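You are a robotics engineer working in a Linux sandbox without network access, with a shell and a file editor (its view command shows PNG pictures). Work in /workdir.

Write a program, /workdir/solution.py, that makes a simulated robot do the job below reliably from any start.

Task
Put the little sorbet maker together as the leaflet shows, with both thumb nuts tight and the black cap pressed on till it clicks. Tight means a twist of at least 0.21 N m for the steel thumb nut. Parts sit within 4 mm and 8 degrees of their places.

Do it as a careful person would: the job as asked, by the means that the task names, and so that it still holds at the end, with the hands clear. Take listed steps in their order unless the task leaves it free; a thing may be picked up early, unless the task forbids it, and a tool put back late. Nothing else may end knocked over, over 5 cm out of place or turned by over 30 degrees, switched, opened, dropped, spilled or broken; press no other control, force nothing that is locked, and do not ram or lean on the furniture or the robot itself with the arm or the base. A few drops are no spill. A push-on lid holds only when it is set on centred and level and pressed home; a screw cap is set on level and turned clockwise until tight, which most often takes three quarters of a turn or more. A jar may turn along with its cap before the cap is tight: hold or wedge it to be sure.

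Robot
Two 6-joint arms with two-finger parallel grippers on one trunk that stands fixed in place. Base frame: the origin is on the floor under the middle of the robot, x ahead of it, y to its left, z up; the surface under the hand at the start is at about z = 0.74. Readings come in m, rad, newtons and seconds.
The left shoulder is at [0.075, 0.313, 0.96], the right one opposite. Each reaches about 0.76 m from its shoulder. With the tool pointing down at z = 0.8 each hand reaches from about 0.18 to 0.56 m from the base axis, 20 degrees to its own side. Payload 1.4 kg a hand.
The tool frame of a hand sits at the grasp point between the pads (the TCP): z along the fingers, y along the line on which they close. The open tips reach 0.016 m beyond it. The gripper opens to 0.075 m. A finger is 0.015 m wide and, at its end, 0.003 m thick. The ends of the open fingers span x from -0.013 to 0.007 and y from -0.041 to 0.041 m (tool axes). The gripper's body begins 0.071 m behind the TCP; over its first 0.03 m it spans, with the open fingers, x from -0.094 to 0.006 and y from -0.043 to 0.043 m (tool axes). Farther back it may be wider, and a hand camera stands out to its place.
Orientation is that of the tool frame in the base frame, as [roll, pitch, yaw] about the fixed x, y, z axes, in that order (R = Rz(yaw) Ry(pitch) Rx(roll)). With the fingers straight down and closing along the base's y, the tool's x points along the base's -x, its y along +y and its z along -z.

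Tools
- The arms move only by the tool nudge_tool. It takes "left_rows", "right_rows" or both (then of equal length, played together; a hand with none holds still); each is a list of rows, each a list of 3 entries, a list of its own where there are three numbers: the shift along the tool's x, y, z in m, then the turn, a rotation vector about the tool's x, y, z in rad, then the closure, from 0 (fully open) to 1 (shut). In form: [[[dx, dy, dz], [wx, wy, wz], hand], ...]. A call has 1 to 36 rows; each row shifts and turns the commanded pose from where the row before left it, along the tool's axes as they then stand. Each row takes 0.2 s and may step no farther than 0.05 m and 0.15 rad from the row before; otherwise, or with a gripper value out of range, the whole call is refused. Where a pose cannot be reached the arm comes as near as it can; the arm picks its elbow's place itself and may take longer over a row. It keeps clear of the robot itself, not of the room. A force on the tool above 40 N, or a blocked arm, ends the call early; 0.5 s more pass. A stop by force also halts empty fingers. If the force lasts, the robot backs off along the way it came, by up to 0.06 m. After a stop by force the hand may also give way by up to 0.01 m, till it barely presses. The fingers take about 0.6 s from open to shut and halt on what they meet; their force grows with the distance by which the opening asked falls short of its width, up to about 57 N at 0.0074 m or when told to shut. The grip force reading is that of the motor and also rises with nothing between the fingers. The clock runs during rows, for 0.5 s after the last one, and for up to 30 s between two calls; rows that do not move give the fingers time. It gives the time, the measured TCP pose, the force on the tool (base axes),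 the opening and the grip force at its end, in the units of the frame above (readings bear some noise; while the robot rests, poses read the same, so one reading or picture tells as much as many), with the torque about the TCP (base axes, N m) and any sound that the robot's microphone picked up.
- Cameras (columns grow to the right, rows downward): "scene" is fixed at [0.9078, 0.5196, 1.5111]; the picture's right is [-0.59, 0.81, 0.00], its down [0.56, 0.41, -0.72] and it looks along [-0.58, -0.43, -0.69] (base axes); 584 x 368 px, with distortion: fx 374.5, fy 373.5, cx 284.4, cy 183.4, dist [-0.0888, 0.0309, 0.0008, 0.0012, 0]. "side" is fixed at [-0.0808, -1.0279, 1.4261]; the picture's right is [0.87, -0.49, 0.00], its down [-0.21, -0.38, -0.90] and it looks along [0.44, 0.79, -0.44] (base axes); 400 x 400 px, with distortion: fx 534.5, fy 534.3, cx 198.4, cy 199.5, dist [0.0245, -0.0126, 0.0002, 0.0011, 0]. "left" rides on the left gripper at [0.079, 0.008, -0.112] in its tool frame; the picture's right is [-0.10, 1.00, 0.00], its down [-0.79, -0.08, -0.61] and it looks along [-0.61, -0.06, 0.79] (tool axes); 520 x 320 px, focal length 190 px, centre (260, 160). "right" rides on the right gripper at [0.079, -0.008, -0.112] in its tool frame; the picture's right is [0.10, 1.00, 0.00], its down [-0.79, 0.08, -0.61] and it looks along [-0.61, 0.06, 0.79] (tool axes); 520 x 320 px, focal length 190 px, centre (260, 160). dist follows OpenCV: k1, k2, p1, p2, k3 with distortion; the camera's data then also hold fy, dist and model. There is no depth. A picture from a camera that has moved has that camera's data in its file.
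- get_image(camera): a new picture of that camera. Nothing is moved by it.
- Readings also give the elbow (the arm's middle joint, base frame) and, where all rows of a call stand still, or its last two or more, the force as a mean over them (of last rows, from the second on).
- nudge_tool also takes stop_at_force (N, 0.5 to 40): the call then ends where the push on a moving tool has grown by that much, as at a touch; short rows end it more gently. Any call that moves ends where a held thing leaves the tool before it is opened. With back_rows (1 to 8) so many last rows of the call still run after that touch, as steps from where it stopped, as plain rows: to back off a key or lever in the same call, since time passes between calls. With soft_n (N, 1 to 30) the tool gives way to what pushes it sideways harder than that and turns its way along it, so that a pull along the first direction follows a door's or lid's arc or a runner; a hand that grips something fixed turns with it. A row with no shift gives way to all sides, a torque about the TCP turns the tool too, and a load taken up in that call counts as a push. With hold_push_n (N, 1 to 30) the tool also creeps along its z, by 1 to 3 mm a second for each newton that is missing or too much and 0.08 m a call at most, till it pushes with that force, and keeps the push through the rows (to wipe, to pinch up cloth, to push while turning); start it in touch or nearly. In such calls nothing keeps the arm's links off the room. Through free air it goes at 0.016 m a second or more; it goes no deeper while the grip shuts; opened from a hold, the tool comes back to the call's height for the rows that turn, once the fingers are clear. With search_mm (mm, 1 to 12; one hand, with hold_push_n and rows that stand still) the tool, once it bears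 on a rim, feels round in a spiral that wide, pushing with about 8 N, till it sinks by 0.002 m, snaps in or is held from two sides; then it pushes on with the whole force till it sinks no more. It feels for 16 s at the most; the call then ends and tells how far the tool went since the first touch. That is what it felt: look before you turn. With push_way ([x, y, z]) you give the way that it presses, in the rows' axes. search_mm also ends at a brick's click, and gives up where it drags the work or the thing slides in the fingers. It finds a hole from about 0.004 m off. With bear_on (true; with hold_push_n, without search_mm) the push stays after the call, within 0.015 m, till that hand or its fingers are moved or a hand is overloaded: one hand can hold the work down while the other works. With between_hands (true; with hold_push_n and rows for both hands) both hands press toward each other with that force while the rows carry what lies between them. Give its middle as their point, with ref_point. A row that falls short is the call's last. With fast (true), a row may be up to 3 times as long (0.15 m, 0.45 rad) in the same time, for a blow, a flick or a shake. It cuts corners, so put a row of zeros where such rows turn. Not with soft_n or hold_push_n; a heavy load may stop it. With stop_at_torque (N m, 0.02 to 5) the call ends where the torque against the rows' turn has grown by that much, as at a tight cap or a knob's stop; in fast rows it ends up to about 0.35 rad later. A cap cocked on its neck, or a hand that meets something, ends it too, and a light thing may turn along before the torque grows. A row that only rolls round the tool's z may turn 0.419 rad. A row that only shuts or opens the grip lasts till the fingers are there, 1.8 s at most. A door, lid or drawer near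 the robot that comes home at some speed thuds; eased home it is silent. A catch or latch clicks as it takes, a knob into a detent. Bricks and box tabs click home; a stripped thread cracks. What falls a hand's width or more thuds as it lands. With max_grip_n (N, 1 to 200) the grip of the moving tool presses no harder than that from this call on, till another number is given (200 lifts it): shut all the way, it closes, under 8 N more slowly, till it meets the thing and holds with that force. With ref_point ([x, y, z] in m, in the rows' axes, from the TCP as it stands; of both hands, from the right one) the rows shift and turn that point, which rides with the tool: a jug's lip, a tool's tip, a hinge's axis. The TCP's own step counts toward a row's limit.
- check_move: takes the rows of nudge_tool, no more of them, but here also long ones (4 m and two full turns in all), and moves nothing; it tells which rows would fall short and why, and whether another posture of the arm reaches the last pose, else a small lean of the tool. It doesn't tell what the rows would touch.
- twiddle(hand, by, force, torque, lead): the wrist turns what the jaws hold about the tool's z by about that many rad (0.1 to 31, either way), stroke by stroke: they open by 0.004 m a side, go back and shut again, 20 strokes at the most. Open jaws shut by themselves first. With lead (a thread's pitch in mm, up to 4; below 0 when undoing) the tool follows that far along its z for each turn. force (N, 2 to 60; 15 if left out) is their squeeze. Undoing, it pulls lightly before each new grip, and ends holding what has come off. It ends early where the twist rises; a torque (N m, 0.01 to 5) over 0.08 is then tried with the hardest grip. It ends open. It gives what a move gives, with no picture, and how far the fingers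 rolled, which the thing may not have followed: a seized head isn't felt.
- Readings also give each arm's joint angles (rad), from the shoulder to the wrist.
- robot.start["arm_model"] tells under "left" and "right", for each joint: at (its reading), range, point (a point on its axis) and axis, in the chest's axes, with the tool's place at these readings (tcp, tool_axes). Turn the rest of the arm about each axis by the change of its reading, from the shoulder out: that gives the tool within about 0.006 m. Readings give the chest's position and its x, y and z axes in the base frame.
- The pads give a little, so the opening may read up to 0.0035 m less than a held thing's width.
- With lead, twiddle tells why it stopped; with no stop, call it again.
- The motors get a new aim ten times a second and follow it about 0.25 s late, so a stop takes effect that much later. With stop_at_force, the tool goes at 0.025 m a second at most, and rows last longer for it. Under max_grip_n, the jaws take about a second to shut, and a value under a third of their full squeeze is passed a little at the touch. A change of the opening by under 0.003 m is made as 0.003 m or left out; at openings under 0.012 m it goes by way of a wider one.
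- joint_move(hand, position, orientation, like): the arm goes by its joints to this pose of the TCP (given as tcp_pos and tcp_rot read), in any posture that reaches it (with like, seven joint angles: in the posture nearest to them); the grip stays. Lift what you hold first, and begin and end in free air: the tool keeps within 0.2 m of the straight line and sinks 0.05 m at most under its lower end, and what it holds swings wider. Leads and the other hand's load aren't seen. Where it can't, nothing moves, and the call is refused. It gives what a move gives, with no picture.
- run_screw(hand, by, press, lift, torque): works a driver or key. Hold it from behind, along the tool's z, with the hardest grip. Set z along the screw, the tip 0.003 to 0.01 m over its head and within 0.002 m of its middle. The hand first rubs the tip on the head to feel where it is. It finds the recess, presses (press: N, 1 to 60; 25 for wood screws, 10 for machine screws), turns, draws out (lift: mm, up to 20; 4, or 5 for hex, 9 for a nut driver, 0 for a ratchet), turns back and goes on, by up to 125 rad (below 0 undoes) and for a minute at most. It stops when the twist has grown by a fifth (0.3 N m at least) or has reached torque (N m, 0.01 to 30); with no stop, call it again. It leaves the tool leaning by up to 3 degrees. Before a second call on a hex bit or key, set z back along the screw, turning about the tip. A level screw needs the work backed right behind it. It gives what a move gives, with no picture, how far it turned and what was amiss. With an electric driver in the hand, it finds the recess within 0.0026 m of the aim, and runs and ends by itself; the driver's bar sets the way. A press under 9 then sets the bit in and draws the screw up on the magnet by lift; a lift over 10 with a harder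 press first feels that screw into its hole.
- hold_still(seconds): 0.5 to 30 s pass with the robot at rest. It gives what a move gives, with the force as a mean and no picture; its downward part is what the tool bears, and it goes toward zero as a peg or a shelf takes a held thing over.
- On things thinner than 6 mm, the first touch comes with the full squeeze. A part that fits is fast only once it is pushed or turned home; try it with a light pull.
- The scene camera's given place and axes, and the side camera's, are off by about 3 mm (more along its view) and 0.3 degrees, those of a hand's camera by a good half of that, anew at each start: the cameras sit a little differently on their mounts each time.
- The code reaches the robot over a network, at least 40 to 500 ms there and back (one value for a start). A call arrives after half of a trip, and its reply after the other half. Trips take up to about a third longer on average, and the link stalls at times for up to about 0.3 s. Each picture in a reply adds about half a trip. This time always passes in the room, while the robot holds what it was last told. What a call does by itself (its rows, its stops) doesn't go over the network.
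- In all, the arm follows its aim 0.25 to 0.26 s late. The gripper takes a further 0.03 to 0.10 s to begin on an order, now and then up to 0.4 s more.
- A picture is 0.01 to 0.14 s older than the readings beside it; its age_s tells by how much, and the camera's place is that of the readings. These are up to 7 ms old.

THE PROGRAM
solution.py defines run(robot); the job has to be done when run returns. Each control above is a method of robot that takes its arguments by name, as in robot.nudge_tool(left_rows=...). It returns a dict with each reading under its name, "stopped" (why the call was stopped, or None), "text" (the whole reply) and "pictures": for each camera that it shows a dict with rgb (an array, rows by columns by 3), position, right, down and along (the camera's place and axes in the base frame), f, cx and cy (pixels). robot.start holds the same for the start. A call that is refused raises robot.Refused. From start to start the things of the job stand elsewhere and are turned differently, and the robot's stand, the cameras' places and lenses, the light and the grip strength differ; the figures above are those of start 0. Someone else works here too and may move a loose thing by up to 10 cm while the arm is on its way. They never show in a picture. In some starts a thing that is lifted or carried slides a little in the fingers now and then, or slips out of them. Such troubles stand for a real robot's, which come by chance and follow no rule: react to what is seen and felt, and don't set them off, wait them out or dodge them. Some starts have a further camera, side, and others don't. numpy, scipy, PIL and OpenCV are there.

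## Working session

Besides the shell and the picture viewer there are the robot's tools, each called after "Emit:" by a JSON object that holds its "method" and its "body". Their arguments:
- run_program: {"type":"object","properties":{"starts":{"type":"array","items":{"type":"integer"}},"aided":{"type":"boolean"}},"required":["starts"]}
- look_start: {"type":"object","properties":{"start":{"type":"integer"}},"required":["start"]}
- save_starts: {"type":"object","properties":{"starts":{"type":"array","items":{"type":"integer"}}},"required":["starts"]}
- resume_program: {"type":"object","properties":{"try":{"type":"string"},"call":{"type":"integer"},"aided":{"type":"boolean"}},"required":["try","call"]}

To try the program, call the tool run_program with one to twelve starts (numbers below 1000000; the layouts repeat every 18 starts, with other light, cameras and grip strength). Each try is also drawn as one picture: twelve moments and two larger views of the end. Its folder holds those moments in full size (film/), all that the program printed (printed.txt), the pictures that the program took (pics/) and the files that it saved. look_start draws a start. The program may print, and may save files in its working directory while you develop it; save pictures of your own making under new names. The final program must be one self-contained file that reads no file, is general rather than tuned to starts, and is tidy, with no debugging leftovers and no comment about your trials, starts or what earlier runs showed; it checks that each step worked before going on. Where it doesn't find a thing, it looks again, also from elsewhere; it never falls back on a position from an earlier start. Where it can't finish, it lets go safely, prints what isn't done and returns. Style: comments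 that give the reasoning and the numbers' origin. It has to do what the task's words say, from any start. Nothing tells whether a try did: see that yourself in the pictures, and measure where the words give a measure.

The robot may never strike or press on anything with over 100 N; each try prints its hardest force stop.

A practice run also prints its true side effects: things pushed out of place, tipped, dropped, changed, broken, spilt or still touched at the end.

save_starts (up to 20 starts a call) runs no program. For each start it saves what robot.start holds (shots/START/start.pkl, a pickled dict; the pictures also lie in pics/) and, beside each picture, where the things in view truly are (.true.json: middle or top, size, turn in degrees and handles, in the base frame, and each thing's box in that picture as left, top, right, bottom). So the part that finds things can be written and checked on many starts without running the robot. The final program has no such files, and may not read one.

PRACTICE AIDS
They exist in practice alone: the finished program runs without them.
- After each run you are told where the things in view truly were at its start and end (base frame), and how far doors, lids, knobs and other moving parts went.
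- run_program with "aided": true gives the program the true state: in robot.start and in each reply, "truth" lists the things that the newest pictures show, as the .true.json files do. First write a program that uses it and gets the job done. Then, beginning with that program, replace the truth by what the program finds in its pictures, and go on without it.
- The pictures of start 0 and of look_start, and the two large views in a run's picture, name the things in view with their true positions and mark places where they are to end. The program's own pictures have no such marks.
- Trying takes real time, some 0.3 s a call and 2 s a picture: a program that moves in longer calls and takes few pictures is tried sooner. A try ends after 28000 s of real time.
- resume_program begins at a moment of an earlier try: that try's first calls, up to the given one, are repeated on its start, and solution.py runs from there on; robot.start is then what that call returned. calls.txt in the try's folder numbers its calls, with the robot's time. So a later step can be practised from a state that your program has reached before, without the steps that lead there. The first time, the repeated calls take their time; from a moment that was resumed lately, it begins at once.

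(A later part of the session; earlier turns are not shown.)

```bash
cd /workdir; cat src/k_job.py
```

```text
# ----------------------------------------------------------------------------
# The job.
# ----------------------------------------------------------------------------
def fmt(v, k=1e3): return np.round(np.asarray(v) * k, 1).tolist()  #dbg
def record(*args): pass  #dbg


class Step:
    """How a part goes in (lengths in mm).

    It comes to rest with its origin at x and height in the pail's frame, and has play there. On the way down it
    passes entries: what it meets, at which height of that, and the play there if it is so little that it needs care.
    """

    def __init__(self, text, shape, mass, height, play, entries, x=0, yaw=0.0):
        self.text, self.shape, self.mass, self.height, self.play = text, shape, mass, height * MM, play * MM
        self.entries = [(target, level * MM, room * MM) for target, level, room in entries]
        # It comes from 20 mm over its first entry, and over the pail's rim.
        self.top = (max(FLOOR[entries[0][0]] + entries[0][1], 145) + 20) * MM
        # All the right ways to sit; round parts and the nuts may come at any heading.
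        self.keyed, self.pinned = shape in (DASHER, BRIDGE, CRANK), shape in (NUT, CAP)
        self.seats = upright(np.array([x, 0, height]) * MM, yaw) @ symmetries(PAIL if self.keyed else CAN)
        # The points of the part that have to be in line, in its own frame.
        self.probes = np.array([[x, 0, 0] for x in ((-STUD_X, STUD_X) if shape is BRIDGE else (0,))]) * MM


# A nut drops till its foot is at THREAD and then sinks by PITCH a turn, down to the bridge (mm).
THREAD, PITCH, BRIDGE_TOP = 191.5, 1.25, 184
# The leaflet's order. The masses are from how far the arm sags, the plays from the shapes.
FLOOR = {PAIL: 0, CAN: 14, DASHER: 18, CRANK: BRIDGE_TOP}
STEPS = [Step("the can in the pail's ring", CAN, 0.28, 14, 1.3, [(PAIL, 30, 1.3)]),
         Step("the dasher in the can", DASHER, 0.15, 18, 5, [(CAN, 135, 0)]),
         Step("the lid on the can", LID, 0.16, 142, 2.5,
              [(DASHER, 189, 0), (DASHER, 178, 0), (DASHER, 158, 0), (CAN, 135, 1.5)]),
         Step("the bridge on the studs", BRIDGE, 0.42, 172, 0.9,
              [(DASHER, 196, 0), (DASHER, 185, 0), (PAIL, STUD_TOP, 0.9), (DASHER, 165, 0)]),
         Step("the first nut tight", NUT, 0.05, THREAD, 0.2, [(PAIL, STUD_TOP, 0.6)], x=STUD_X),
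         Step("the second nut tight", NUT, 0.05, THREAD, 0.2, [(PAIL, STUD_TOP, 0.6)], x=-STUD_X),
         Step("the crank on the shaft", CRANK, 0.1, BRIDGE_TOP, 2.5, [(DASHER, 196, 1.0), (DASHER, 185, 0)], yaw=90 * DEG),
         Step("the cap pressed on", CAP, 0.01, 205, 2.5, [(CRANK, 30, 0.8)])]
HOVER = 4.5 * MM
HUB = 9 * MM        # the crank sags on its square, so only the middle of its hub tells where the shaft is


class Fitting:
    """A held part on its way to its seat."""

    def __init__(self, scene, move, step):
        self.scene, self.arm, self.step, self.pail = scene, move.arm, step, scene.part(PAIL)
        hand = inv(self.pail.pose) @ move.goal @ move.hand
        self.seat = min(step.seats, key=lambda seat: norm(difference(seat, hand @ self.arm.grip)))

    def at(self, shape, height):
        """The part's pose when its origin is at this height of the pail or of a thing in it."""
        target, pivot = self.scene.part(shape), HUB if shape is CRANK else height
        pose = self.pail.pose @ self.seat
        pose[:3, 3] = apply(target.pose, np.r_[self.seat[:2, 3], pivot]) + (height - pivot) * EZ
        if self.step.shape is CRANK:
            pose = pose @ spin(2, wrap(heading(target.pose) - heading(pose), 90 * DEG))
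        return pose

    def hand(self, shape, height):
        return self.at(shape, height) @ inv(self.arm.grip)

    def above(self, shape, height):
        """How far the part's highest probe is above that."""
        probes = self.step.probes
        return (apply(self.arm.pose @ self.arm.grip, probes) - apply(self.at(shape, height), probes))[:, 2].max()

    def trim(self, shape, height, tolerance):
        """Set the wrist so that the shoulder alone will lower the probes onto an entry.

        A joint that moves stops anywhere within some mrad, but one at rest stays put. So only the joints that
        have to are moved, again and again till the readings agree.
        """
        arm, probes = self.arm, self.step.probes
        joints, wanted = np.arange(3, 4 + len(probes)), apply(self.at(shape, height), probes)
        for _ in range(9):
            now = apply(arm.pose @ arm.grip, probes)
            J = np.array([jacobian(arm.frames, point)[:3] for point in now])
            over, lever = (now - wanted)[:, 2], J[:, 2, 1].mean()
            miss = (now - J[..., 1] * over.mean() / lever - wanted)[:, :2]
            print('    trim', fmt(miss), fmt(over))  #dbg
            levers = J[:, :2, joints].reshape(-1, len(joints))
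            change = np.zeros(6)
            change[joints] = np.linalg.lstsq(levers, -miss.ravel(), rcond=None)[0]
            change[joints] *= np.abs(change[joints]) * np.abs(levers).max(0) > 0.4 * tolerance
            if norm(miss).max() < tolerance or not change.any():
                return
            change = np.clip(change, -0.04, 0.04)
            run_up = np.sign(change) * np.maximum(np.abs(change), 0.016)
            # The part must not come to lie on the entry meanwhile.
            lowest = (over + J[:, 2] @ change).min()
            change[1] = (HOVER - lowest) / lever * (lowest < 0.002)
            arm.freeze()
            arm.run([arm.goal + change - run_up * share for share in (1, 1, 0.7, 0.4, 0.15, 0)])
            arm.bias += 0.2 * np.clip(arm.goal - arm.q, -0.01, 0.01) * (run_up != 0)

    def dip(self, shape, height):
        """Lower the part past an entry by the shoulder alone, which is about level with it; tells if it went in."""
        arm = self.arm
        arm.freeze()
        for drop in (self.above(shape, height) + 0.006, 0.004):
            turn = -drop / jacobian(arm.frames, (arm.pose @ arm.grip)[:3, 3])[2, 1]
            arm.run(np.linspace(arm.goal, arm.goal + turn * np.eye(6)[1], 5)[1:])
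            print('  dip', shape.name, fmt(height), fmt(apply(arm.pose @ arm.grip, self.step.probes) - apply(self.at(shape, height), self.step.probes)), fmt(arm.force, 1))  #dbg
            # Friction holds a free part back by up to 3 mm; one that is stuck stays about level with the entry.
            if not -0.004 < self.above(shape, height) < -0.001:
                break
        return self.above(shape, height) < -0.0035

    def sink(self, shape, height):
        """Lower the part straight past an entry; tells if it went in."""
        for depth in (0.006, 0.009):
            self.arm.run(self.arm.straight(self.hand(shape, height - depth), 0.004))
            print('  sink', shape.name, fmt(height), fmt(self.above(shape, height)))  #dbg
            if not -0.004 < self.above(shape, height) < -0.001:
                break
        return self.above(shape, height) < -0.0035

    def rub(self, shape, height):
        """Rub the part on an entry in a widening spiral, so that it drops in where it is nearly in line."""
        arm = self.arm
        # The arm gives 5 mm a newton sideways, so the part's own spiral is some millimetres narrower.
        rows = np.arange(1, 61)
        radius = np.interp(rows, [0, 6, 54, 60], [0, 0.002, 0.008, 0])
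        twist = (0.12 if self.step.shape is CRANK else 0.02) * np.sin(0.47 * rows) * np.minimum(radius / 0.004, 1)
        circles = shift(radius[:, None] * np.c_[np.cos(0.8 * rows), np.sin(0.8 * rows), 0 * rows])
        path = arm.reach(circles @ self.at(shape, height) @ spin(2, twist) @ inv(arm.grip))
        arm.run(path, np.outer(np.interp(rows, [0, 3, 57, 60], [0, 2.5, 2.5, 0]), -EZ))
        print('  rubbed', fmt(difference(arm.pose @ arm.grip, self.at(shape, height))))  #dbg

    def feel_for(self, shape, height):
        self.rub(shape, height)
        return self.sink(shape, height)

    def on_pin(self):
        """Whether a nut or the cap is on its pin; if not, it follows a tug from side to side, which is 14 mm long."""
        arm, places = self.arm, []
        arm.freeze()
        T = shift(0, 0, 1.5 * MM) @ arm.target
        for side in (1, -1, 0):
            arm.run(arm.straight(T @ shift(0, 0.007 * side, 0), 0.004))
            places.append((inv(T) @ arm.pose @ arm.grip)[1, 3])
        print('  tug', fmt(places), fmt(self.above(PAIL, self.step.height)))  #dbg
        return places[0] - places[1] < 0.008

    def lower(self):
        """Lower the part, which is past all entries, onto its seat; tells if it got there."""
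        height = self.step.height
        if self.step.pinned and not self.on_pin():
            return False
        self.arm.run(self.arm.straight(self.hand(PAIL, height - 0.003), 0.004))
        print('  seat', fmt(difference(self.arm.pose @ self.arm.grip, self.at(PAIL, height))), fmt(self.arm.force, 1))  #dbg
        return self.above(PAIL, height) < 0.003


class Strokes:
    """A hand round a nut on its stud. Angles count clockwise from the start of the hand's sweep."""
    GRIP = 32       # N; the nut then slips at 0.7 N m, just before the pail would turn

    def __init__(self, move):
        self.move, self.arm, self.nut = move, move.arm, move.body
        self.hold = shift(-self.nut.position) @ self.nut.pose @ move.hand
        self.flats = move.sweep / 2 + np.arctan2(move.hand[1, 1], move.hand[0, 1])    # where the pads lie on flats
        self.offset = np.zeros(3)       # makes up for where the hand comes to rest between strokes
        self.loose = [0.12]             # torque readings while the nut runs freely; they are mostly the joints' friction

    @property
    def angle(self):
        return self.move.sweep / 2 - heading(self.arm.pose @ inv(self.hold))

    @property
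    def to_go(self):
        """How many turns the nut is still above the bridge."""
        return (self.nut.expected[2, 3] / MM - BRIDGE_TOP) / PITCH

    def hand(self, angle):
        return shift(self.nut.position + self.offset) @ spin(2, self.move.sweep / 2 - angle) @ self.hold

    def arc(self, end, pace):
        """The joint path round the nut; each gear takes up its play in the direction in which it is going."""
        hands = self.hand(np.linspace(self.angle, end, 2 + int(abs(end - self.angle) / pace)))
        return self.arm.solve(hands, np.clip(np.gradient(self.arm.reach(hands), axis=0) / 0.002, -1, 1))

    def regrip(self):
        """Open the fingers, turn back and close them on the first flats."""
        arm, start = self.arm, max((self.flats + 20 * DEG) % FLAT - 20 * DEG, 0)
        back = self.arc(start, 0.14)
        stopped = arm.play_rows(arm.finger_rows(self.move.opening) + arm.rows([*back, back[-1]]) + arm.finger_rows(0),
                                max_grip_n=self.GRIP)
        miss = difference(self.hand(start), arm.pose)[:3] - self.offset
        print('   regrip', round(start / DEG), round(self.angle / DEG), fmt(miss), fmt(self.offset), arm.opening)  #dbg
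        if stopped or not 0.022 < arm.opening < 0.031:
            self.nut.lost = True
            raise Trouble(f"the fingers closed to {arm.opening / MM:.0f} mm on a nut")
        # Along the closing line it is the nut that centres the hand.
        self.offset = np.clip(self.offset + 0.5 * (miss - miss @ arm.pose[:3, 1] * arm.pose[:3, 1]), -0.005, 0.005)
        if arm.opening < ON_FLATS:
            self.flats = self.angle

    def turn(self, path, push=0.0, **options):
        """Turn the nut along a path and keep count of it; tells if the twist stopped the hand."""
        start, stopped = self.angle, self.arm.follow(path, push, **options)
        turned = self.angle - start
        change = upright([0, 0, -PITCH * MM * min(turned / (2 * np.pi), self.to_go)], -turned)
        self.flats, self.nut.pose, self.nut.expected = self.flats + turned, self.nut.pose @ change, self.nut.expected @ change
        print('   turn', round(start / DEG), round(self.angle / DEG), 'to go %.2f' % self.to_go, 'off', fmt(difference(self.arm.pose, self.hand(self.angle))[:3] + self.offset), 'tq', fmt(self.arm.torque), 'open', self.arm.opening, self.arm.reply[self.arm.side + '_grasp_force'])  #dbg
        if stopped and "torque" not in stopped or self.arm.opening < 0.022:
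            raise Trouble(f"the hand has come off a nut ({stopped})")
        return bool(stopped)

    def stroke(self):
        """One stroke; tells if the twist grew. In the first turn the nut is pressed on its thread with 2 N."""
        path = self.arc(stroke_within(self.move.sweep), 0.11 if self.to_go > 1.2 else 0.06)
        first = self.to_go > (THREAD - BRIDGE_TOP) / PITCH - 0.9
        push = np.minimum(np.minimum(range(len(path)), range(len(path))[::-1]), 2) * first
        if self.turn(path, np.outer(push, -EZ), stop_at_torque=0.4 if first else 0.2):
            return True
        self.loose.append(self.arm.torque[2])
        return False

    def tighten(self):
        """Twist on by 2 degrees, or some 0.07 N m, at a time; tells if the nut is tight.

        The readings scatter by 0.1 N m, so they have to show well over the 0.21 N m that is asked.
        """
        twists = []
        for end in np.arange(self.angle, self.move.sweep, 2 * DEG)[1:17]:
            self.turn(self.arm.reach(self.hand(end - np.array([1, 0]) * DEG)))
            twists.append(self.arm.torque[2] - np.median(self.loose))
            if twists[-1] > 0.42 or sum(twists[-4:]) > 4 * 0.3:
                return True
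            if len(twists) >= 6 and max(twists[-2:]) < 0.08:
                break
        return False

    def run(self):
        """Run the nut down and tighten it. It takes about 6 turns."""
        for _ in range(int((self.to_go + 3) * 2 * np.pi / stroke_within(self.move.sweep)) + 3):
            self.regrip()
            if self.stroke():
                if self.angle > self.move.sweep - 24 * DEG:
                    self.regrip()
                if self.tighten():
                    return
        raise Trouble("a nut does not get tight")


class Job(Scene):
    def __init__(self, robot):
        super().__init__(robot)
        self.seated = {}    # for each step, the part that is in its place

    # ---- Taking and leaving parts ----
    def arrive(self, arm, T, up):
        """Come down on T from up above it."""
        path = arm.reach(line(shift(up) @ T, T, norm(up) / 4.5))
        # Joints that the way down hardly moves get a run-up of their own, or friction would leave them anywhere.
        travel = path[-1] - path[0]
        way = np.where(np.abs(travel) > 0.004, np.sign(travel), np.where(arm.way < 0, -1, 1))
        path -= np.outer(np.linspace(1, 0, len(path)), way * np.maximum(0.016 - np.abs(travel), 0))
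        path[-1] = arm.solve(T, way)
        back = np.linspace(arm.goal, path[0], 2 + int(np.abs(path[0] - arm.goal).max() / 0.04))[1:]
        arm.run([*back, path[0], *path[1:-1], (path[-2] + 3 * path[-1]) / 4, path[-1]])
        print('   arrive', fmt(difference(arm.pose, T)), fmt(arm.q - arm.goal), fmt(arm.bias))  #dbg
< truncated lines 268-421 >
... is not None:
            arm.first_grip = inv(tool) @ slid

    def check_seat(self, fitting, body):
        """See that a part that was let go sits right."""
        step, views = fitting.step, self.watch(fitting.arm)
        x, y, yaw = grid([step.play + MM] * 2 + [0.005 * (body.shape.folds > 0)], 0.5 * MM).T
        guesses = shift(np.c_[x, y, 0 * x]) @ fitting.at(PAIL, step.height) @ spin(2, yaw * (30 if step.keyed else 100))
        self.measure(views, body, body.pose, 0.04, guesses)
        body.lost = body.score < 0.35
        if body.lost or not self.adopt(body, step):
            body.lost = body.score < 0.5 or step.pinned
            raise Trouble(f"the {body.shape.name} does not sit right")

    def adopt(self, body, step):
        """Tells if a part is in its seat; if so, it is from now on fitted as riding on the pail."""
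        rest = inv(self.part(PAIL).pose) @ body.pose
        miss = min((difference(rest, seat) for seat in step.seats), key=lambda miss: norm(miss[3:]))
        off, lean = norm(miss[:2]), norm(miss[3:] * [1, 1, step.keyed])
        print('  adopt?', fmt(miss)) if off < 0.03 else 0  #dbg
        # What is round a pin cannot be off it, however it seems to sit. Another part that has caught on
        # something is 7 mm high at the least; the crank sags by 4 degrees.
        if not (off < 0.008 and -0.011 < miss[2] < 0.0045 and lean < 25 * DEG if step.pinned
                else off < step.play + 0.003 and abs(miss[2]) < 0.0035 and lean < 7.5 * DEG):
            return False
        position = step.seats[0, :3, 3] + np.r_[miss[:2], 0] * step.play / max(off, step.play)
        if body.shape is NUT and miss[2] < -0.003:      # it has been screwed on already
            position[2] = max(rest[2, 3], BRIDGE_TOP * MM)
        body.expected = make_pose(position, rest[:3, :3]) if body.shape is CRANK else upright(position, heading(rest))
        lean = 0.015 if body.shape is CRANK else 0.002
        body.base, body.spread = self.part(PAIL), [0.3 * MM + 0.25 * step.play] * 2 + [0.4 * MM, lean, lean, 0.02]
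        body.pose, self.seated[step] = body.base.pose @ body.expected, body
        self.assembled.append(body)
        # What goes over the dasher's shaft pulls it to within a millimetre of its own middle.
        if body.shape in (LID, BRIDGE, CRANK):
            dasher = self.part(DASHER)
            dasher.expected = upright(np.r_[apply(body.expected, HUB * EZ)[:2], FLOOR[DASHER] * MM], heading(dasher.expected))
            dasher.spread = [0.7 * MM] * 2 + dasher.spread[2:]
        return True

    # ---- Fitting a part ----
    def enter(self, fitting, shape, height, play):
        """Bring the held part past one entry; tells if that worked."""
        arm = fitting.arm
        if fitting.above(shape, height) > 0.025:
            arm.run(arm.straight(fitting.hand(shape, height + HOVER + 0.012)))
        if not play:
            if fitting.step.entries[0][:2] == (shape, height):
                self.arrive(arm, fitting.hand(shape, height + HOVER), 0.012 * EZ)
            return fitting.sink(shape, height) or fitting.feel_for(shape, height)
        for _ in range(2):
            self.arrive(arm, fitting.hand(shape, height + HOVER), 0.012 * EZ)
            self.measure_held(arm)
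            fitting.trim(shape, height, 0.5 * play)
            if fitting.dip(shape, height) or fitting.feel_for(shape, height):
                return True
        return False

    def seat(self, fitting):
        """Bring the held part through all entries onto its seat; tells if that worked."""
        if not all(self.enter(fitting, *entry) for entry in fitting.step.entries):
            return False
        if fitting.lower():
            return True
        # It may only seem to be high, having slid in the fingers; or it may need a wiggle.
        self.measure_held(fitting.arm)
        if fitting.above(PAIL, fitting.step.height) > 0.003:
            fitting.rub(PAIL, fitting.step.height)
        return fitting.lower()

    def place(self, move, step):
        """Carry the held part over its place, lower it into it, let go and check it."""
        arm, fitting = move.arm, Fitting(self, move, step)
        self.park(self.other(arm))
        self.approach(arm, arm.reach(fitting.hand(PAIL, step.top)), fitting.pail)
        self.go(arm, arm.reach(fitting.hand(PAIL, step.top)))
        arm.resync()
        for _ in range(2):
            self.bring_observer(fitting)
            self.measure_held(arm)
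            if self.seat(fitting):
                return self.check_seat(fitting, self.release(arm, move.width + SLACK))
            self.lift(arm, fitting.hand(PAIL, step.top))
        raise Trouble(f"the {step.shape.name} does not go in")

    def screw(self, nut):
        """Run a nut down its stud and tighten it."""
        move = plan_strokes(self.arms, self.full_room, nut, nut.base.pose @ shift(*nut.expected[:2, 3], BRIDGE_TOP * MM))
        if not move.arm:
            raise DeadEnd("neither hand can turn a nut")
        self.reach_for(move)
        arm, strokes = move.arm, Strokes(move)
        strokes.run()
        arm.freeze()
        arm.play_rows(arm.rows([arm.goal] * 2) + arm.finger_rows(move.opening))
        arm.run(strokes.arc(move.sweep / 2, 0.14))
        arm.withdraw(hover_height(nut, arm.target) * EZ)
        if strokes.to_go > 2.5:
            nut.lost = True
            raise Trouble("a nut is tight before it is down")
        nut.expected[2, 3] = BRIDGE_TOP * MM

    def snapped(self):
        return any(word in sound for arm in self.arms for sound in arm.sounds for word in ("snap", "click"))

    def press(self, cap):
        """Push the cap down with shut fingers, harder and harder, till it snaps on."""
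        move = plan_press(self.arms, self.full_room, cap)
        if not move.arm:
            raise DeadEnd("neither hand can press on the cap")
        self.reach_for(move)
        arm, force = move.arm, 0
        arm.run(arm.straight(shift(0, 0, -0.006) @ arm.target, 0.002))
        arm.freeze()
        arm.load, touch = np.r_[fingertip(arm.pose), 0], arm.pose
        print('  touch', fmt(apply(arm.pose, arm.load[:3]) - apply(cap.pose, CAP.high * EZ)), move.bend, move.push)  #dbg
        # The arm's flex shifts the readings by 0.4 mm a newton; more than that is a slip.
        while (force < HARDEST_PRESS and arm.force[2] < 35 and not self.snapped()
               and norm(difference(arm.pose, touch)[:3]) < (6 + 0.45 * force) * MM):
            arm.run([arm.goal] * 4, np.outer(force + np.arange(1, 5), move.push))
            force += 4
            print('  press', force, fmt(difference(arm.pose, touch)), fmt(arm.force, 1))  #dbg
        arm.run([arm.goal] * 6, np.outer(force * np.linspace(0.8, 0, 6), move.push))
        arm.withdraw(LIFT * EZ)
        if not self.snapped():
            cap.lost = True
            raise Trouble("the cap has not clicked")

    # ---- Choosing what to do next ----
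    def lift_for(self, body, step):
        """How far a part has to be lifted; one that has caught in the pail must go back past all entries."""
        x, y, z = apply(inv(self.part(PAIL).pose), body.position)
        return max(LIFT, step.top - z) if np.hypot(x, y) < 0.075 or z > 0.1 else LIFT

    def move_to(self, body, step, goals, leeway, rise=LIFT):
        return plan_move(self.arms, self.full_room, body, self.lift_for(body, step), goals, rise, leeway)

    def spots(self, body, lean, count):
        return itertools.islice(free_spots(body.shape, lean, self.part(BENCH), self.but(body)), count)

    def stops(self, body, turning):
        """Lists of poses in which to set a part down on its way: standing, or still lying but turned."""
        if not turning:
            yield from self.spots(body, standing(body.shape), 14)
        elif tilt(body.pose) > 10 * DEG:
            # The hand can stand a part up if that tips its top away from the shoulder.
            for poses in self.spots(body, make_pose(np.zeros(3), body.pose[:3, :3]), 14):
                shoulder = min(SHOULDER.values(), key=lambda shoulder: norm(shoulder - poses[0, :3, 3]))
                toward = unit(poses[:, :2, 2]) @ unit((shoulder - poses[0, :3, 3])[:2]) > np.cos(20 * DEG)
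                if toward.any():
                    yield poses[toward]

    def first_move(self, body, step, detours, leeway=0.0):
        """The first move of the best way to the seat with so many stops on the table."""
        if not detours:
            return self.move_to(body, step, self.part(PAIL).pose @ step.seats, leeway, step.top - step.height)
        best, start, turns = Move(), body.pose, symmetries(body.shape)
        for poses in self.stops(body, turning=detours > 1):
            while len(poses) and (move := self.move_to(body, step, poses, leeway)).arm:
                body.pose = move.goal
                cost, body.pose = move.cost + self.first_move(body, step, detours - 1).cost, start
                if cost < best.cost:
                    best = dataclasses.replace(move, cost=cost)
                # Next, the headings that differ from this one by 30 degrees or more.
                poses = poses[(poses[:, :3, 0] @ (move.goal @ turns)[:, :3, 0].T).max(1) < np.cos(20 * DEG)]
            if best.arm:
                break
        return best

    def move_held(self, arm, goals, rise):
        """The best move to one of the goals with the hold that the arm has."""
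        opening, hand = arm.opening + SLACK, inv(arm.grip)
        costs = setting_costs(self.full_room(arm, opening, [arm.held]), hand[None], goals, rise)[0]
        return Move(costs.min(), arm, arm.held, arm.opening, opening, hand, goals[costs.argmin()]) if costs.min() < np.inf else Move()

    def move_aside(self, arm):
        """A move that puts the held part on the table."""
        moves = (self.move_held(arm, poses, LIFT) for poses in self.spots(arm.held, standing(arm.held.shape), 30))
        return next((move for move in moves if move.arm), Move())

    def find_lost(self, step):
        """Look for the lost things that are in the way or are needed now."""
        for body in self.but(*(arm.held for arm in self.arms)):
            if body.lost and body.shape in TALL:
                self.locate(body)
        if step in self.seated and self.seated[step].lost:
            body = self.seated.pop(step)
            self.assembled.remove(body)
            body.base = None
        bodies = [body for body in self.things if body.shape is step.shape and body not in self.assembled]
        for body in bodies:
            # A nut that may be on its stud has to be found even if the other one is at hand.
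            if body.lost and (all(each.lost for each in bodies) or body.position[2] > TABLE + 0.1):
                self.locate(body)
        return [body for body in bodies if not body.lost]

    def advance(self, step, keep_hold):
        """Make one move toward the end of a step; tells if that is reached."""
        bodies = self.find_lost(step)
        for arm in self.arms:
            if arm.held:
                onward = self.move_held(arm, self.part(PAIL).pose @ step.seats, step.top - step.height)
                aside = Move() if keep_hold and onward.arm else self.move_aside(arm)
                if not (aside.arm or onward.arm):
                    raise DeadEnd(f"there is no room to set the {step.shape.name} down")
                self.set_down(aside) if aside.arm else self.place(onward, step)
                return False
        if step in self.seated or any(self.adopt(body, step) for body in bodies):
            if step.shape is NUT:
                self.screw(self.seated[step])
            if step.shape is CAP and not self.snapped():
                self.press(self.seated[step])
            return True
        # The part goes straight to its seat if it can, else by way of the table; a tight squeeze comes last.
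        for leeway, detours in itertools.product((0, 3 * MM), range(3)):
            move = min((self.first_move(body, step, detours, leeway) for body in bodies), key=lambda move: move.cost)
            if move.arm:
                break
        else:
            raise DeadEnd(f"no way was found to take the {step.shape.name}")
        self.take(move, step)
        self.set_down(move) if detours else self.place(move, step)
        return False

    def back_off(self):
        """After a trouble: open empty fingers, and raise the hands straight up out of the work."""
        for arm in self.arms:
            if arm.held and arm.opening < EMPTY:
                arm.held.pose = arm.pose @ arm.grip
                arm.held.lost, arm.held, arm.load = True, None, NO_LOAD
            arm.freeze()
            if not arm.held and arm.closure > 0.9:
                arm.play_rows(arm.rows([arm.goal]) + arm.finger_rows(arm.opening + SLACK))
            room = self.room(arm)
            lowest = apply(arm.pose, room.hand[:, :3])[:, 2].min()
            path = arm.solve(line(arm.target, shift(0, 0, max(self.ceiling() + 0.01 - lowest, 0)) @ arm.target), arm.play)
            arm.follow(list(itertools.takewhile(lambda q: joint_room(q) > 0.02 and room.gap(q)[0] > -0.01, path)))

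    def do(self, step):
        """Work at a step till it is done; after a trouble, go on from how things then are."""
        keep_hold, reason = False, f"the {step.shape.name} cannot be held right"
        for arm in self.arms:
            arm.sounds.clear()
        for _ in range(14):
            try:
                if self.advance(step, keep_hold):
                    return
            except Trouble as trouble:
                print("Trouble:", trouble, 't', max(a.reply['t'] for a in self.arms))  #dbg
                # If only the pail has moved, the hold on the part is as good as before.
                reason, keep_hold = trouble, self.part(PAIL).lost
                self.back_off()
        raise DeadEnd(reason)

    def finish(self):
        """Leave the work with the hands empty and clear of it."""
        for arm in sorted(self.arms, key=lambda arm: arm.held is None):
            with contextlib.suppress(Trouble, self.robot.Refused):
                if arm.held and (move := self.move_aside(arm)).arm:
                    self.set_down(move)
            with contextlib.suppress(Trouble, self.robot.Refused):
                self.park(arm)


def run(robot):
    robot = Recorder(robot)  #dbg
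    job, undone = Job(robot), list(STEPS)
    try:
        job.survey()
        checkpoint(job, 'survey')  #dbg
        while undone:
            job.do(undone[0])
            checkpoint(job, f'{8 - len(undone)}{undone[0].shape.name}')  #dbg
            undone.pop(0)
    except (Trouble, DeadEnd, robot.Refused) as reason:
        print(f"Stopped, as {reason}. Not done: {'; '.join(step.text for step in undone)}.")
    except Exception: print(_tb.format_exc())  #dbg
    if job.things:
        job.finish()
    final(job)  #dbg
```

```bash
cd /workdir; sed -n 262,425p src/k_job.py
```

```text
        way = np.where(np.abs(travel) > 0.004, np.sign(travel), np.where(arm.way < 0, -1, 1))
        path -= np.outer(np.linspace(1, 0, len(path)), way * np.maximum(0.016 - np.abs(travel), 0))
        path[-1] = arm.solve(T, way)
        back = np.linspace(arm.goal, path[0], 2 + int(np.abs(path[0] - arm.goal).max() / 0.04))[1:]
        arm.run([*back, path[0], *path[1:-1], (path[-2] + 3 * path[-1]) / 4, path[-1]])
        print('   arrive', fmt(difference(arm.pose, T)), fmt(arm.q - arm.goal), fmt(arm.bias))  #dbg
        arm.learn()

    def reach_for(self, move):
        """Bring the fingers to a part, looking twice on the way that it is still there."""
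        arm, body = move.arm, move.body
        print(body.shape.name, arm.side, round(move.cost, 1), 'width', fmt(move.width), 'pitch', round(np.arccos(-(body.pose @ move.hand)[2, 2]) / DEG), move.goal is not None and round(np.arccos(-(move.goal @ move.hand)[2, 2]) / DEG), 'sweep', round(move.sweep / DEG), 't', max(a.reply['t'] for a in self.arms))  #dbg
        self.park(self.other(arm))
        arm.closure, arm.opening = 1 - move.opening / FULL_OPENING, max(arm.opening, move.opening)
        up, height = way_in(body.pose @ move.hand), hover_height(body, body.pose @ move.hand)

        def hand(over):
            return shift(up * over) @ body.pose @ move.hand

        far = self.approach(arm, arm.reach(hand(height)), body.base or body)
        self.go(arm, arm.reach(hand(height)))
        arm.resync()
        near, far.spread = self.look(arm), 2.5 * VIEW_SPREAD
        self.sighted([near], body.base or body)
        self.sighted([far, near], body)
        for _ in range(3):
            self.arrive(arm, hand(height - 0.016), up * 0.02)
            if norm(difference(arm.pose, arm.target)[:3]) < max(0.3 * (move.opening - move.width) - MM, 2 * MM):
                break
        arm.run(arm.straight(hand(0), 0.006))
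        miss = difference(hand(0), arm.pose)[:3]
        if norm(miss) > 1.5 * MM:
            arm.run(arm.straight(shift(np.clip(0.7 * miss, -0.003, 0.003)) @ arm.target, 0.001))
        print('  at pick', fmt(miss), fmt(difference(arm.pose, hand(0))))  #dbg

    def take(self, move, step):
        """Close the fingers on a part and lift it."""
        arm, body = move.arm, move.body
        self.reach_for(move)
        arm.play_rows(arm.finger_rows(0), max_grip_n=200)
        off = difference(inv(arm.pose) @ body.pose @ move.hand, np.eye(4))
        print('  closed', fmt(off), arm.opening, arm.reply[arm.side + '_grasp_force'])  #dbg
        if not max(move.width - 0.006, EMPTY) < arm.opening < move.width + 0.004:
            body.lost = True
            raise Trouble(f"the fingers closed to {arm.opening / MM:.0f} mm on the {body.shape.name}")
        # The pads centre and square the part, so only what the hand is off along them remains.
        grip = moved(np.eye(4), off * [1, 0, 1, 0, 1, 0]) @ inv(move.hand)
        if body.shape is NUT:
            grip = grip @ spin(2, wrap(np.arctan2(grip[1, 1], grip[1, 0]) + FLAT / 2 * (arm.opening > ON_FLATS), FLAT))
        arm.held, arm.grip, arm.first_grip = body, grip, grip
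        arm.load = np.r_[apply(grip, body.shape.middle), step.mass]
        self.lift(arm, shift(0, 0, self.lift_for(body, step)) @ arm.target)

    def lift(self, arm, T):
        """Raise the hand straight to T; a part that does not come along with some newtons is let go."""
        arm.run(arm.straight(T, 0.006))
        print('  lifted', fmt(difference(arm.pose, T)), arm.opening, fmt(arm.force, 1))  #dbg
        if arm.pose[2, 3] < T[2, 3] - 0.012:
            body = self.release(arm, arm.opening + SLACK)
            body.lost = True
            raise Trouble(f"the {body.shape.name} is stuck")

    def release(self, arm, opening):
        """Let go of the held part and raise the fingers clear of it; returns the part."""
        body = arm.held
        body.pose = arm.pose @ arm.grip
        arm.held, arm.load = None, NO_LOAD
        arm.freeze()
        arm.play_rows(arm.rows([arm.goal]) + arm.finger_rows(opening))
        arm.withdraw(way_in(arm.target) * hover_height(body, arm.target))
        return body

    def set_down(self, move):
        """Put the held part on the table."""
        arm, body = move.arm, move.body
        print('  set down', fmt(move.goal[:3, 3]), round(heading(move.goal) / DEG), round(tilt(move.goal) / DEG))  #dbg
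        self.park(self.other(arm))
        self.travel(arm, arm.reach(shift(0, 0, LIFT) @ move.goal @ inv(arm.grip)))
        arm.run(arm.straight(shift(0, 0, -0.003) @ move.goal @ inv(arm.grip), 0.004))
        self.release(arm, move.opening)
        body.pose = move.goal
        self.sighted([self.look(arm)], body)

    # ---- Measuring a part against the pail, with both hands' cameras ----
    def loosen(self, body, expected, spread):
        """The bodies for a fit: body, the pail about where it is, and its contents where they sit in it."""
        pail = self.part(PAIL)
        pail.expected, pail.spread = upright(pail.position, heading(pail.pose)), [0.002] * 3 + [0.003, 0.003, 0.01]
        body.expected, body.spread = expected, spread
        return [body, *self.assembled]

    def bring_observer(self, fitting):
        """Put the other hand's camera where it best tells how the held part lies to what it has to meet."""
        arm, step, observer = fitting.arm, fitting.step, self.other(fitting.arm)
        shape, height, _ = max(step.entries, key=lambda entry: entry[2])
        postures = [arm.reach(fitting.hand(*place)) for place in ((shape, height + HOVER), (PAIL, step.top), (PAIL, step.height))]
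        others = self.but(arm.held, *self.assembled)
        own, hand = self.imagine(arm, postures[0]), arm_as_body(arm)
        own.blockers, hand.pose = [], own.tool
        bodies = self.loosen(Body(step.shape, own.tool @ arm.grip), own.tool @ arm.grip, [0.003] * 3 + [0.04] * 3)
        # How the probes shift against the target when the cameras and the bodies move; height matters less.
        probes, target = apply(bodies[0].pose, step.probes), bodies.index(self.part(shape))
        J = np.zeros((len(probes), 2 + len(bodies), 3, 6))
        for k, sign in ((0, 1), (target, -1)):
            J[:, 2 + k] = [sign * carried(probe - bodies[k].position)[:3] * [[1], [1], [0.4]] for probe in probes]
        J = J.swapaxes(1, 2).reshape(3 * len(probes), -1)
        centre, room = probes.mean(0), self.room(observer, postures=[arm.q, *postures])
        options = [view for view in self.lookouts(observer, centre, room, 140, 0.45)
                   if unit(view.camera[:3, 3] - centre)[2] > 0.15][:60]
        if not options:
            raise Trouble(f"the {observer.side} hand finds no place to watch from")
        options[0].spread = LOOSE_VIEW
        known = prior_equations([own, options[0]], bodies, np.zeros((2, 6)))[0]
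        index = np.r_[0:6, 12:len(known)]
        known[np.ix_(index, index)] += 0.03 * edge_equations([own], bodies, others, 1)[0]

        def doubt(view):
            view.blockers, H = [hand], known.copy()
            H[6:, 6:] += 0.03 * edge_equations([view], bodies, others, 1)[0]
            return np.trace(J @ np.linalg.solve(H, J.T))

        best = min(options, key=doubt)
        print('  observer options', len(options), best.q.round(2), fmt(best.camera[:3, 3] - centre), fmt(np.sqrt(doubt(best) / len(probes))))  #dbg
        self.travel(observer, best.q)

    def watch(self, arm):
        """Pictures of the pail from both hands; the working hand's camera sets the frame."""
        own = self.look(arm)
        self.sighted([own], self.part(PAIL))
        side = self.look(self.other(arm))
        register(side, self.assembled, self.but(*self.assembled))
        side.spread = 2 * VIEW_SPREAD
        return [own, side]

    def measure(self, views, body, expected, lean, guesses):
        """Fit a part together with the pail and its contents; returns the guess that fits clearly better, if any."""
        pail, others = self.part(PAIL), self.but(body, *self.assembled)
        better = reconsider(views, body, guesses, self.assembled + others)
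        if better is not None:
            body.pose = expected = better
        views[1].spread = LOOSE_VIEW
        bodies = self.loosen(body, expected, [0.002] * 3 + [lean] * 3)
        old = [b.pose for b in bodies]  #dbg
        cameras = fit(views, bodies, others, trust=0.1)
        for b, o in zip(bodies, old): print('  measured', b.shape.name, fmt(difference(b.pose, o)), round(b.score, 2), round(b.seen), fmt(difference(inv(pail.pose) @ b.pose, np.eye(4))) if b is not pail else (fmt(b.position), fmt(tilt(b.pose)), fmt(views[1].rest)), 'SWITCHED' * (b is body and better is not None)) if b.seen > 10 else 0  #dbg
        record(views, bodies, others, cameras)  #dbg
        if pail.score < 0.38:
            pail.lost = True
            raise Trouble("the pail is not where it was")
        return better

    def measure_held(self, arm):
        """See how the part sits in the fingers, in which it may have slid."""
        views, body = self.watch(arm), arm.held
        tool = views[0].tool
        # A small part's lean hardly shows, so it is taken to change less.
        slid = self.measure(views, body, tool @ arm.first_grip, 0.012 if body.shape in (NUT, CAP, LID) else 0.02,
                            tool @ slides(body.shape) @ arm.grip)
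        arm.grip = inv(tool) @ body.pose
        if slid is not None:
            arm.first_grip = inv(tool) @ slid

    def check_seat(self, fitting, body):
        """See that a part that was let go sits right."""
```

```bash
cd /workdir; cat src/j_scene.py
```

```text
# ----------------------------------------------------------------------------
# The scene: moving about in it, looking at it and keeping track of its things.
# ----------------------------------------------------------------------------
# Postures of the left arm (the right one mirrors them). The survey's were picked so that their pictures cover
# the table and together pin down the arm's errors; the hand stays above everything that can stand there.
MIRROR = {"left": np.ones(6), "right": np.array([-1, 1, 1, 1, -1, -1])}
PARK = np.array([0.95, -0.15, 0.1, 1.2, 0.0, 0.0])
SURVEY = np.array([[-0.05, 0.08, 0.03, 1.38, -0.26, 0.05], [-0.44, 0.17, 0.22, 1.28, 0.86, 0.44],
                   [-0.60, 0.31, 0.04, 1.35, 0.68, 1.42], [-0.55, 0.59, -0.57, 0.98, -0.44, 1.59],
                   [-0.27, -0.47, 0.69, 0.72, 0.39, 1.47], [-0.24, -0.79, 0.28, 1.32, -0.11, 1.43],
                   [-0.18, -0.59, 0.72, 0.73, -0.01, -0.35], [-0.86, 0.73, -0.97, 1.37, 0.21, 0.02],
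                   [-0.81, 0.50, -0.44, 1.25, 0.03, -0.63], [-0.76, 0.32, -0.21, 1.28, -0.11, -1.09],
                   [-0.30, -0.14, 0.82, -0.17, -0.79, -1.19], [0.82, 0.38, -0.07, 1.38, -0.67, -1.46]])
# Before anything is found: as high as the tallest part, and as the leaflets beyond x = 0.52 m.
UNSEEN = Body(Shape("unseen").slab((180, 900), (-800, 800), (700, 945)).slab((520, 900), (-800, 800), (700, 1010)),
              np.eye(4))


# The part of the table on which things may lie (x, y).
AREA = np.array([0.19, -0.6]), np.array([0.66, 0.6])
TALL = PAIL, CAN, DASHER
# A part that seems to lean by less than this (degrees) stands upright; small parts' fits are the least sure.
LEAST_LEAN = {PAIL: 5, CAN: 5, DASHER: 5, LID: 5, BRIDGE: 2, NUT: 8, CAP: 10}


def arm_as_body(arm):
    """What an arm hides from the other hand's camera."""
    frames, cube = arm.frames, grid([1, 1, 1], 1)
    shape = Shape("arm").slab((-82, -6), (-36, 36), (-210, -105)).slab((-6, 108), (-24, 24), (-146, -96))
    for corners in gripper_corners(arm.opening):
        shape.block((corners[:, None] + 1.5 * MM * cube).reshape(-1, 3))
    joints = np.vstack([frames[2:5, :3, 3], apply(frames[4], WRIST_MOTOR[1])])
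    for link in itertools.pairwise(apply(inv(frames[6]), joints)):
        shape.block((np.array(link)[:, None] + 0.033 * cube).reshape(-1, 3))
    return Body(shape, frames[6])


def set_upright(body):
    if tilt(body.pose) < LEAST_LEAN.get(body.shape, 0) * DEG:
        middle = shift(body.shape.middle)
        body.pose = upright((body.pose @ middle)[:3, 3], heading(body.pose)) @ inv(middle)


def slab(centre, reach, top):
    """A square of the table's space in which something may stand."""
    return Body(Shape("slab").slab(*[(-reach / MM, reach / MM)] * 2, (0, top / MM)), shift(*centre[:2], 0))


def top_of(bodies):
    return max(apply(body.pose, body.shape.hull)[:, 2].max() for body in bodies)


def align(view, body, others, reach=0.012):
    """The shift across the line of sight that puts body's edges on those in the picture."""
    sight = unit(apply(body.pose, body.shape.middle) - view.camera[:3, 3])
    right = unit(np.cross(view.camera[:3, 1], sight))
    pose, _ = search([view], body.shape, [body.pose], grid([reach] * 2, 0.7 * MM) @ [right, np.cross(sight, right)], others)
    return pose[:3, 3] - body.position


def register(view, bodies, others=()):
    """Correct a camera's pose by bodies whose places are known; far from the survey's postures it is some mm off."""
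    shown = [visible_edges(view, body, [*bodies, *others])[3].sum() for body in bodies]
    if max(shown) > 60:
        view.set_camera(shift(-align(view, bodies[np.argmax(shown)], [*bodies, *others])) @ view.camera)
    fixed = [Body(body.shape, body.pose, [1e-5] * 6) for body in bodies]
    view.spread = LOOSE_VIEW
    view.set_camera(*fit([view], fixed, others, (4, 3, 2, 1.5, 1), trust=0.1))


class Scene:
    def __init__(self, robot):
        self.robot = robot
        self.arms = [Arm(robot, side) for side in SHOULDER]
        self.rng = np.random.default_rng(0)
        self.things = []
        self.assembled = []         # the pail and what is in it or on it
        self.hazards = [UNSEEN]     # where something may stand that has not been found
        self.last_view = {}

    def other(self, arm):
        return self.arms[arm is self.arms[0]]

    def part(self, shape):
        return next(body for body in self.things if body.shape is shape)

    def but(self, *bodies):
        """All other things, with the held ones where the hands now have them."""
        for arm in self.arms:
            if arm.held:
                arm.held.pose = arm.pose @ arm.grip
        return [body for body in self.things if body not in bodies]

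    def room(self, arm, opening=None, without=(), postures=None):
        """The space for arm with the fingers at opening, while the other arm stays or takes these postures."""
        other = self.other(arm)
        centres, radii = arm_balls(joint_frames(other.side, np.array(postures or [other.q])), hand_balls(other.opening))
        big = radii > 0.01
        return Room(arm, self.but(arm.held, *without) + self.hazards, arm.opening if opening is None else opening,
                    apply(arm.grip, arm.held.shape.skin()) if arm.held and arm.held not in without else None,
                    (centres[:, big].reshape(-1, 3), np.tile(radii[big], len(centres))))

    def full_room(self, arm, opening, without):
        """The space that arm will have once the other one is parked."""
        return self.room(arm, opening, without, [PARK * MIRROR[self.other(arm).side]])

    def ceiling(self):
        """The height of the tallest thing that stands loose."""
        return top_of(self.but(self.part(BENCH), *(arm.held for arm in self.arms)))

    def overhead(self, arm, q):
        """Postures over q in which the hand and its load are above all loose things, the least changed first."""
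        room, frames = self.room(arm), arm.true_frames(q, 0.0)
        across = frames[1, :3, 1]
        changes = sorted(itertools.product(range(-5, 6), range(3)), key=lambda change: np.hypot(*change))
        hands = np.array([moved(frames[6], np.r_[0.06 * back * np.cross(EZ, across), 10 * DEG * lean * across])
                          for lean, back in changes])
        lowest = (apply(hands, room.hand[:, :3])[..., 2] - room.hand[:, 3]).min(1)
        hands[:, 2, 3] += np.maximum(self.ceiling() + 0.02 - lowest, 0)
        postures = arm.solve(hands)
        postures = postures[joint_room(postures) > 0.05]
        return postures[room.gap(postures) > 0.012]

    def go(self, arm, *stops):
        """Go through postures by clear ways; between the inner ones, above all loose things."""
        corners = [arm.goal]
        for k, q in enumerate(stops):
            room = self.room(arm)
            if 0 < k < len(stops) - 1:
                room.bodies.append(slab([0.98, 0], 0.8, self.ceiling()))
            if np.abs(q - corners[-1]).max() > 0.002:
                corners += room.route(corners[-1], q, self.rng)
        stopped = arm.glide(corners[1:])
        if stopped or np.abs(arm.goal - arm.q).max() > 0.08:
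            arm.relax()
            raise Trouble(f"the {arm.side} arm did not get where it was sent ({stopped})")
        arm.learn()

    def travel(self, arm, q):
        """Go up, across and down to q, as someone may have moved a thing into any lower way."""
        self.go(arm, *([*self.overhead(arm, end), end][0] for end in (arm.goal, q)), q)

    def park(self, arm):
        """Take an arm out of the way; with a part in it, the hand stays over the table."""
        q = PARK * MIRROR[arm.side]
        if arm.held:
            q[0] *= 0.1
            q = [*self.overhead(arm, q), q][0]
        if np.abs(arm.goal - q).max() > 0.01:
            self.travel(arm, q)
            arm.resync()

    def look(self, arm):
        view = self.last_view[arm] = View(arm, self.robot.get_image(camera=arm.side)["pictures"][arm.side])
        view.blockers = [arm_as_body(self.other(arm))]
        arm.q = view.q
        return view

    def imagine(self, arm, q):
        """The view that the arm's camera would have in a posture; it has no picture."""
        view = copy.copy(self.last_view[arm])
        view.q, view.colour, view.spread = q, None, VIEW_SPREAD
        view.place(np.zeros(6))
        return view

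    def lookouts(self, arm, centre, room, count, farthest=0.36):
        """Views that the arm's camera could have of centre, from postures drawn at random."""
        # The wrist is bent no farther than in the survey, where the calibration holds.
        q = self.rng.uniform([-1.5, -1.0, -1.0, -0.4, -1.0, -1.7], [1.5, 1.3, 1.2, 1.42, 1.0, 1.7], (30000, 6))
        x, y, z = apply(inv(forward(arm.side, q) @ arm.mount()), centre[None])[:, 0].T
        # The gripper covers the picture's lower middle.
        q = q[(z > 0.13) & (z < farthest) & (np.abs(x) < 0.6 * z) & (y < -0.1 * z) & (y > -0.6 * z)][:500]
        views, blockers = [self.imagine(arm, posture) for posture in q[room.gap(q) > 0.02][:count]], [arm_as_body(self.other(arm))]
        for view in views:
            view.blockers = blockers
        return views

    def shift_with(self, body, pose):
        """Give body a new pose; the pail takes all that is in it along."""
        body.pose = pose
        for each in self.assembled:
            if each.base is body:
                each.pose = pose @ each.expected

    def sighted(self, views, body):
        """Fit a thing anew to close views, if they show enough of it."""
        others = self.but(body)
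        pose, _ = search(views, body.shape, [body.pose], grid([0.01, 0.01, 0], 0.5 * MM), others)
        lean = 0.004 if tilt(body.pose) < 0.02 else 0.04
        new = Body(body.shape, pose, [0.003, 0.003, 0.0015, lean, lean, 0.08])
        fit(views, [new], others, trust=0.2)
        print('  sighted', body.shape.name, fmt(difference(new.pose, body.pose)), round(new.score, 2), round(new.seen))  #dbg
        record(views, [new], others)  #dbg
        if new.seen > 12 + 150 * body.shape.size:
            # Few of a large thing's edges fit by chance; of a small one's, up to 40 per cent do.
            if new.score < (0.33 if body.shape in TALL else 0.42):
                body.lost = True
                raise Trouble(f"the {body.shape.name} is not where it was")
            set_upright(new)
            self.shift_with(body, new.pose)

    def approach(self, arm, q, body):
        """Look down from over q, to see that body and the tall things near it are still where they were."""
        options, shown = [*self.overhead(arm, q), q][:20], []
        for posture in options:
            view = self.imagine(arm, posture)
            view.blockers = [Body(arm.held.shape, view.tool @ arm.grip)] if arm.held else []
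            shown.append(visible_edges(view, body, self.but(body, arm.held))[3].sum())
        self.travel(arm, options[np.argmax(shown >= 0.6 * np.max(shown))])
        view = self.look(arm)
        self.sighted([view], body)
        for thing in self.but(body, arm.held, *self.assembled[1:]):
            if thing.shape in TALL and norm(thing.position - body.position) < 0.3:
                self.sighted([view], thing)
        return view

    def look_over(self, low, high, count, views, known):
        """Take count more pictures of a part of the table, each of what the others have shown least."""
        middle = np.r_[(low + high) / 2, TABLE + 0.012]
        cells = middle + grid(np.r_[(high - low) / 2, 0], max(0.02, (high - low).max() / 30))

        def shown(view):
            away = view.camera[:3, 3] - cells
            return in_sight(view, cells, known) * np.sqrt(np.abs(unit(away)[:, 2])) * np.minimum(0.25 / norm(away), 1) ** 2

        for arm in self.arms:
            self.park(arm)
        taken, sight = [], 0.15 + sum(shown(view) for view in views) + np.zeros(len(cells))
        options = [view for arm in self.arms if not arm.held for centre in cells[self.rng.choice(len(cells), 4)]
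                   for view in self.lookouts(arm, centre, self.room(arm), 20)]
        gains = [shown(view) for view in options]
        for _ in range(min(count, len(options))):
            # Pictures from nearly the same place add little.
            fresh = [min([1] + [norm(view.camera[:3, 3] - old.camera[:3, 3]) / 0.12 for old in taken]) for view in options]
            k = np.argmax(np.log1p(gains / sight).sum(1) * fresh)
            sight += gains[k]
            taken.append(options[k])
        for arm in self.arms:
            for view in sorted((view for view in taken if view.arm is arm), key=lambda view: view.q[5]):
                self.park(self.other(arm))
                self.travel(arm, view.q)
                views.append(self.look(arm))
                register(views[-1], known)

    def locate(self, body):
        """Find a thing anew: where it was, then round there, then all over the table."""
        group = self.assembled if body.shape is PAIL else [body]
        others, centre, views = self.but(*group, *(arm.held for arm in self.arms)), body.position[:2], []
        # Till it is found, the arms keep above all places that it may have been moved to.
        self.hazards = [slab(centre, 0.1 + norm((body.shape.high - body.shape.low)[:2]) / 2, top_of(group))]
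        try:
            # The more of the table has been seen, the less sure a find needs to be.
            for reach, count, share in ((0.02, 3, 1), (0.13, 4, 0.95), (0.17, 4, 0.9), (1.0, 12, 0.9), (1.0, 12, 0.8)):
                low, high = np.clip([centre - reach, centre + reach], *AREA)
                self.look_over(low, high, count, views, [other for other in others if not other.lost])
                found = refine(views, body.shape, body.pose, others, 0.012, 0.15)
                found.score *= min(1, 0.3 + tinted(views, found))
                if found.score < SURE[body.shape]:
                    elsewhere = find(Plan(views, *np.clip([low - 0.1, high + 0.1], *AREA)), body.shape, others)
                    found = max(found, elsewhere, key=lambda each: each.score)
                print('  locate', body.shape.name, reach, fmt(difference(found.pose, body.pose)), found.score)  #dbg
                record(views, [found], others)  #dbg
                # What is in the pail hides some of its edges.
                if found.score > (share - 0.15 * (len(group) > 1)) * SURE[body.shape]:
                    set_upright(found)
                    twins = found.pose @ symmetries(body.shape)
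                    self.shift_with(body, min(twins, key=lambda T: norm(difference(T, body.pose)[3:])))
                    body.lost = False
                    return
        finally:
            self.hazards = []
        raise DeadEnd(f"the {body.shape.name} is nowhere to be seen")

    def survey(self):
        """Calibrate the arms and find the bench and all the parts."""
        for arm in self.arms:
            if arm.pose[2, 3] < 0.99:
                arm.follow(arm.straight(shift(0, 0, 1.0 - arm.pose[2, 3]) @ arm.target))
            self.go(arm, PARK * MIRROR[arm.side])
            arm.resync()
        views = []
        for arm in self.arms:
            for q in SURVEY:
                self.go(arm, q * MIRROR[arm.side])
                views.append(self.look(arm))
            self.go(arm, PARK * MIRROR[arm.side])
        tracks = calibrate(self.arms, views)
        plan, found = Plan(views, *AREA), []
        for shape in (BENCH, PAIL, CAN, LID, DASHER):
            found.append(find(plan, shape, found))
        level(self.arms, views, tracks, [body for body in found if body.score > 0.8 * SURE[body.shape]])
        self.things, self.hazards, self.assembled = found, [], [found[1]]
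        plan = Plan(views, *AREA)
        for shape in (BRIDGE, CRANK, CAP, NUT, NUT):
            self.things.append(find(plan, shape, self.things))
        for body in self.things:
            set_upright(body)
            print(body.shape.name, body.position.round(4), round(heading(body.pose) / DEG), round(tilt(body.pose) / DEG), round(body.score, 2))  #dbg
            body.lost = body.score < SURE[body.shape] and body.shape is not BENCH
```

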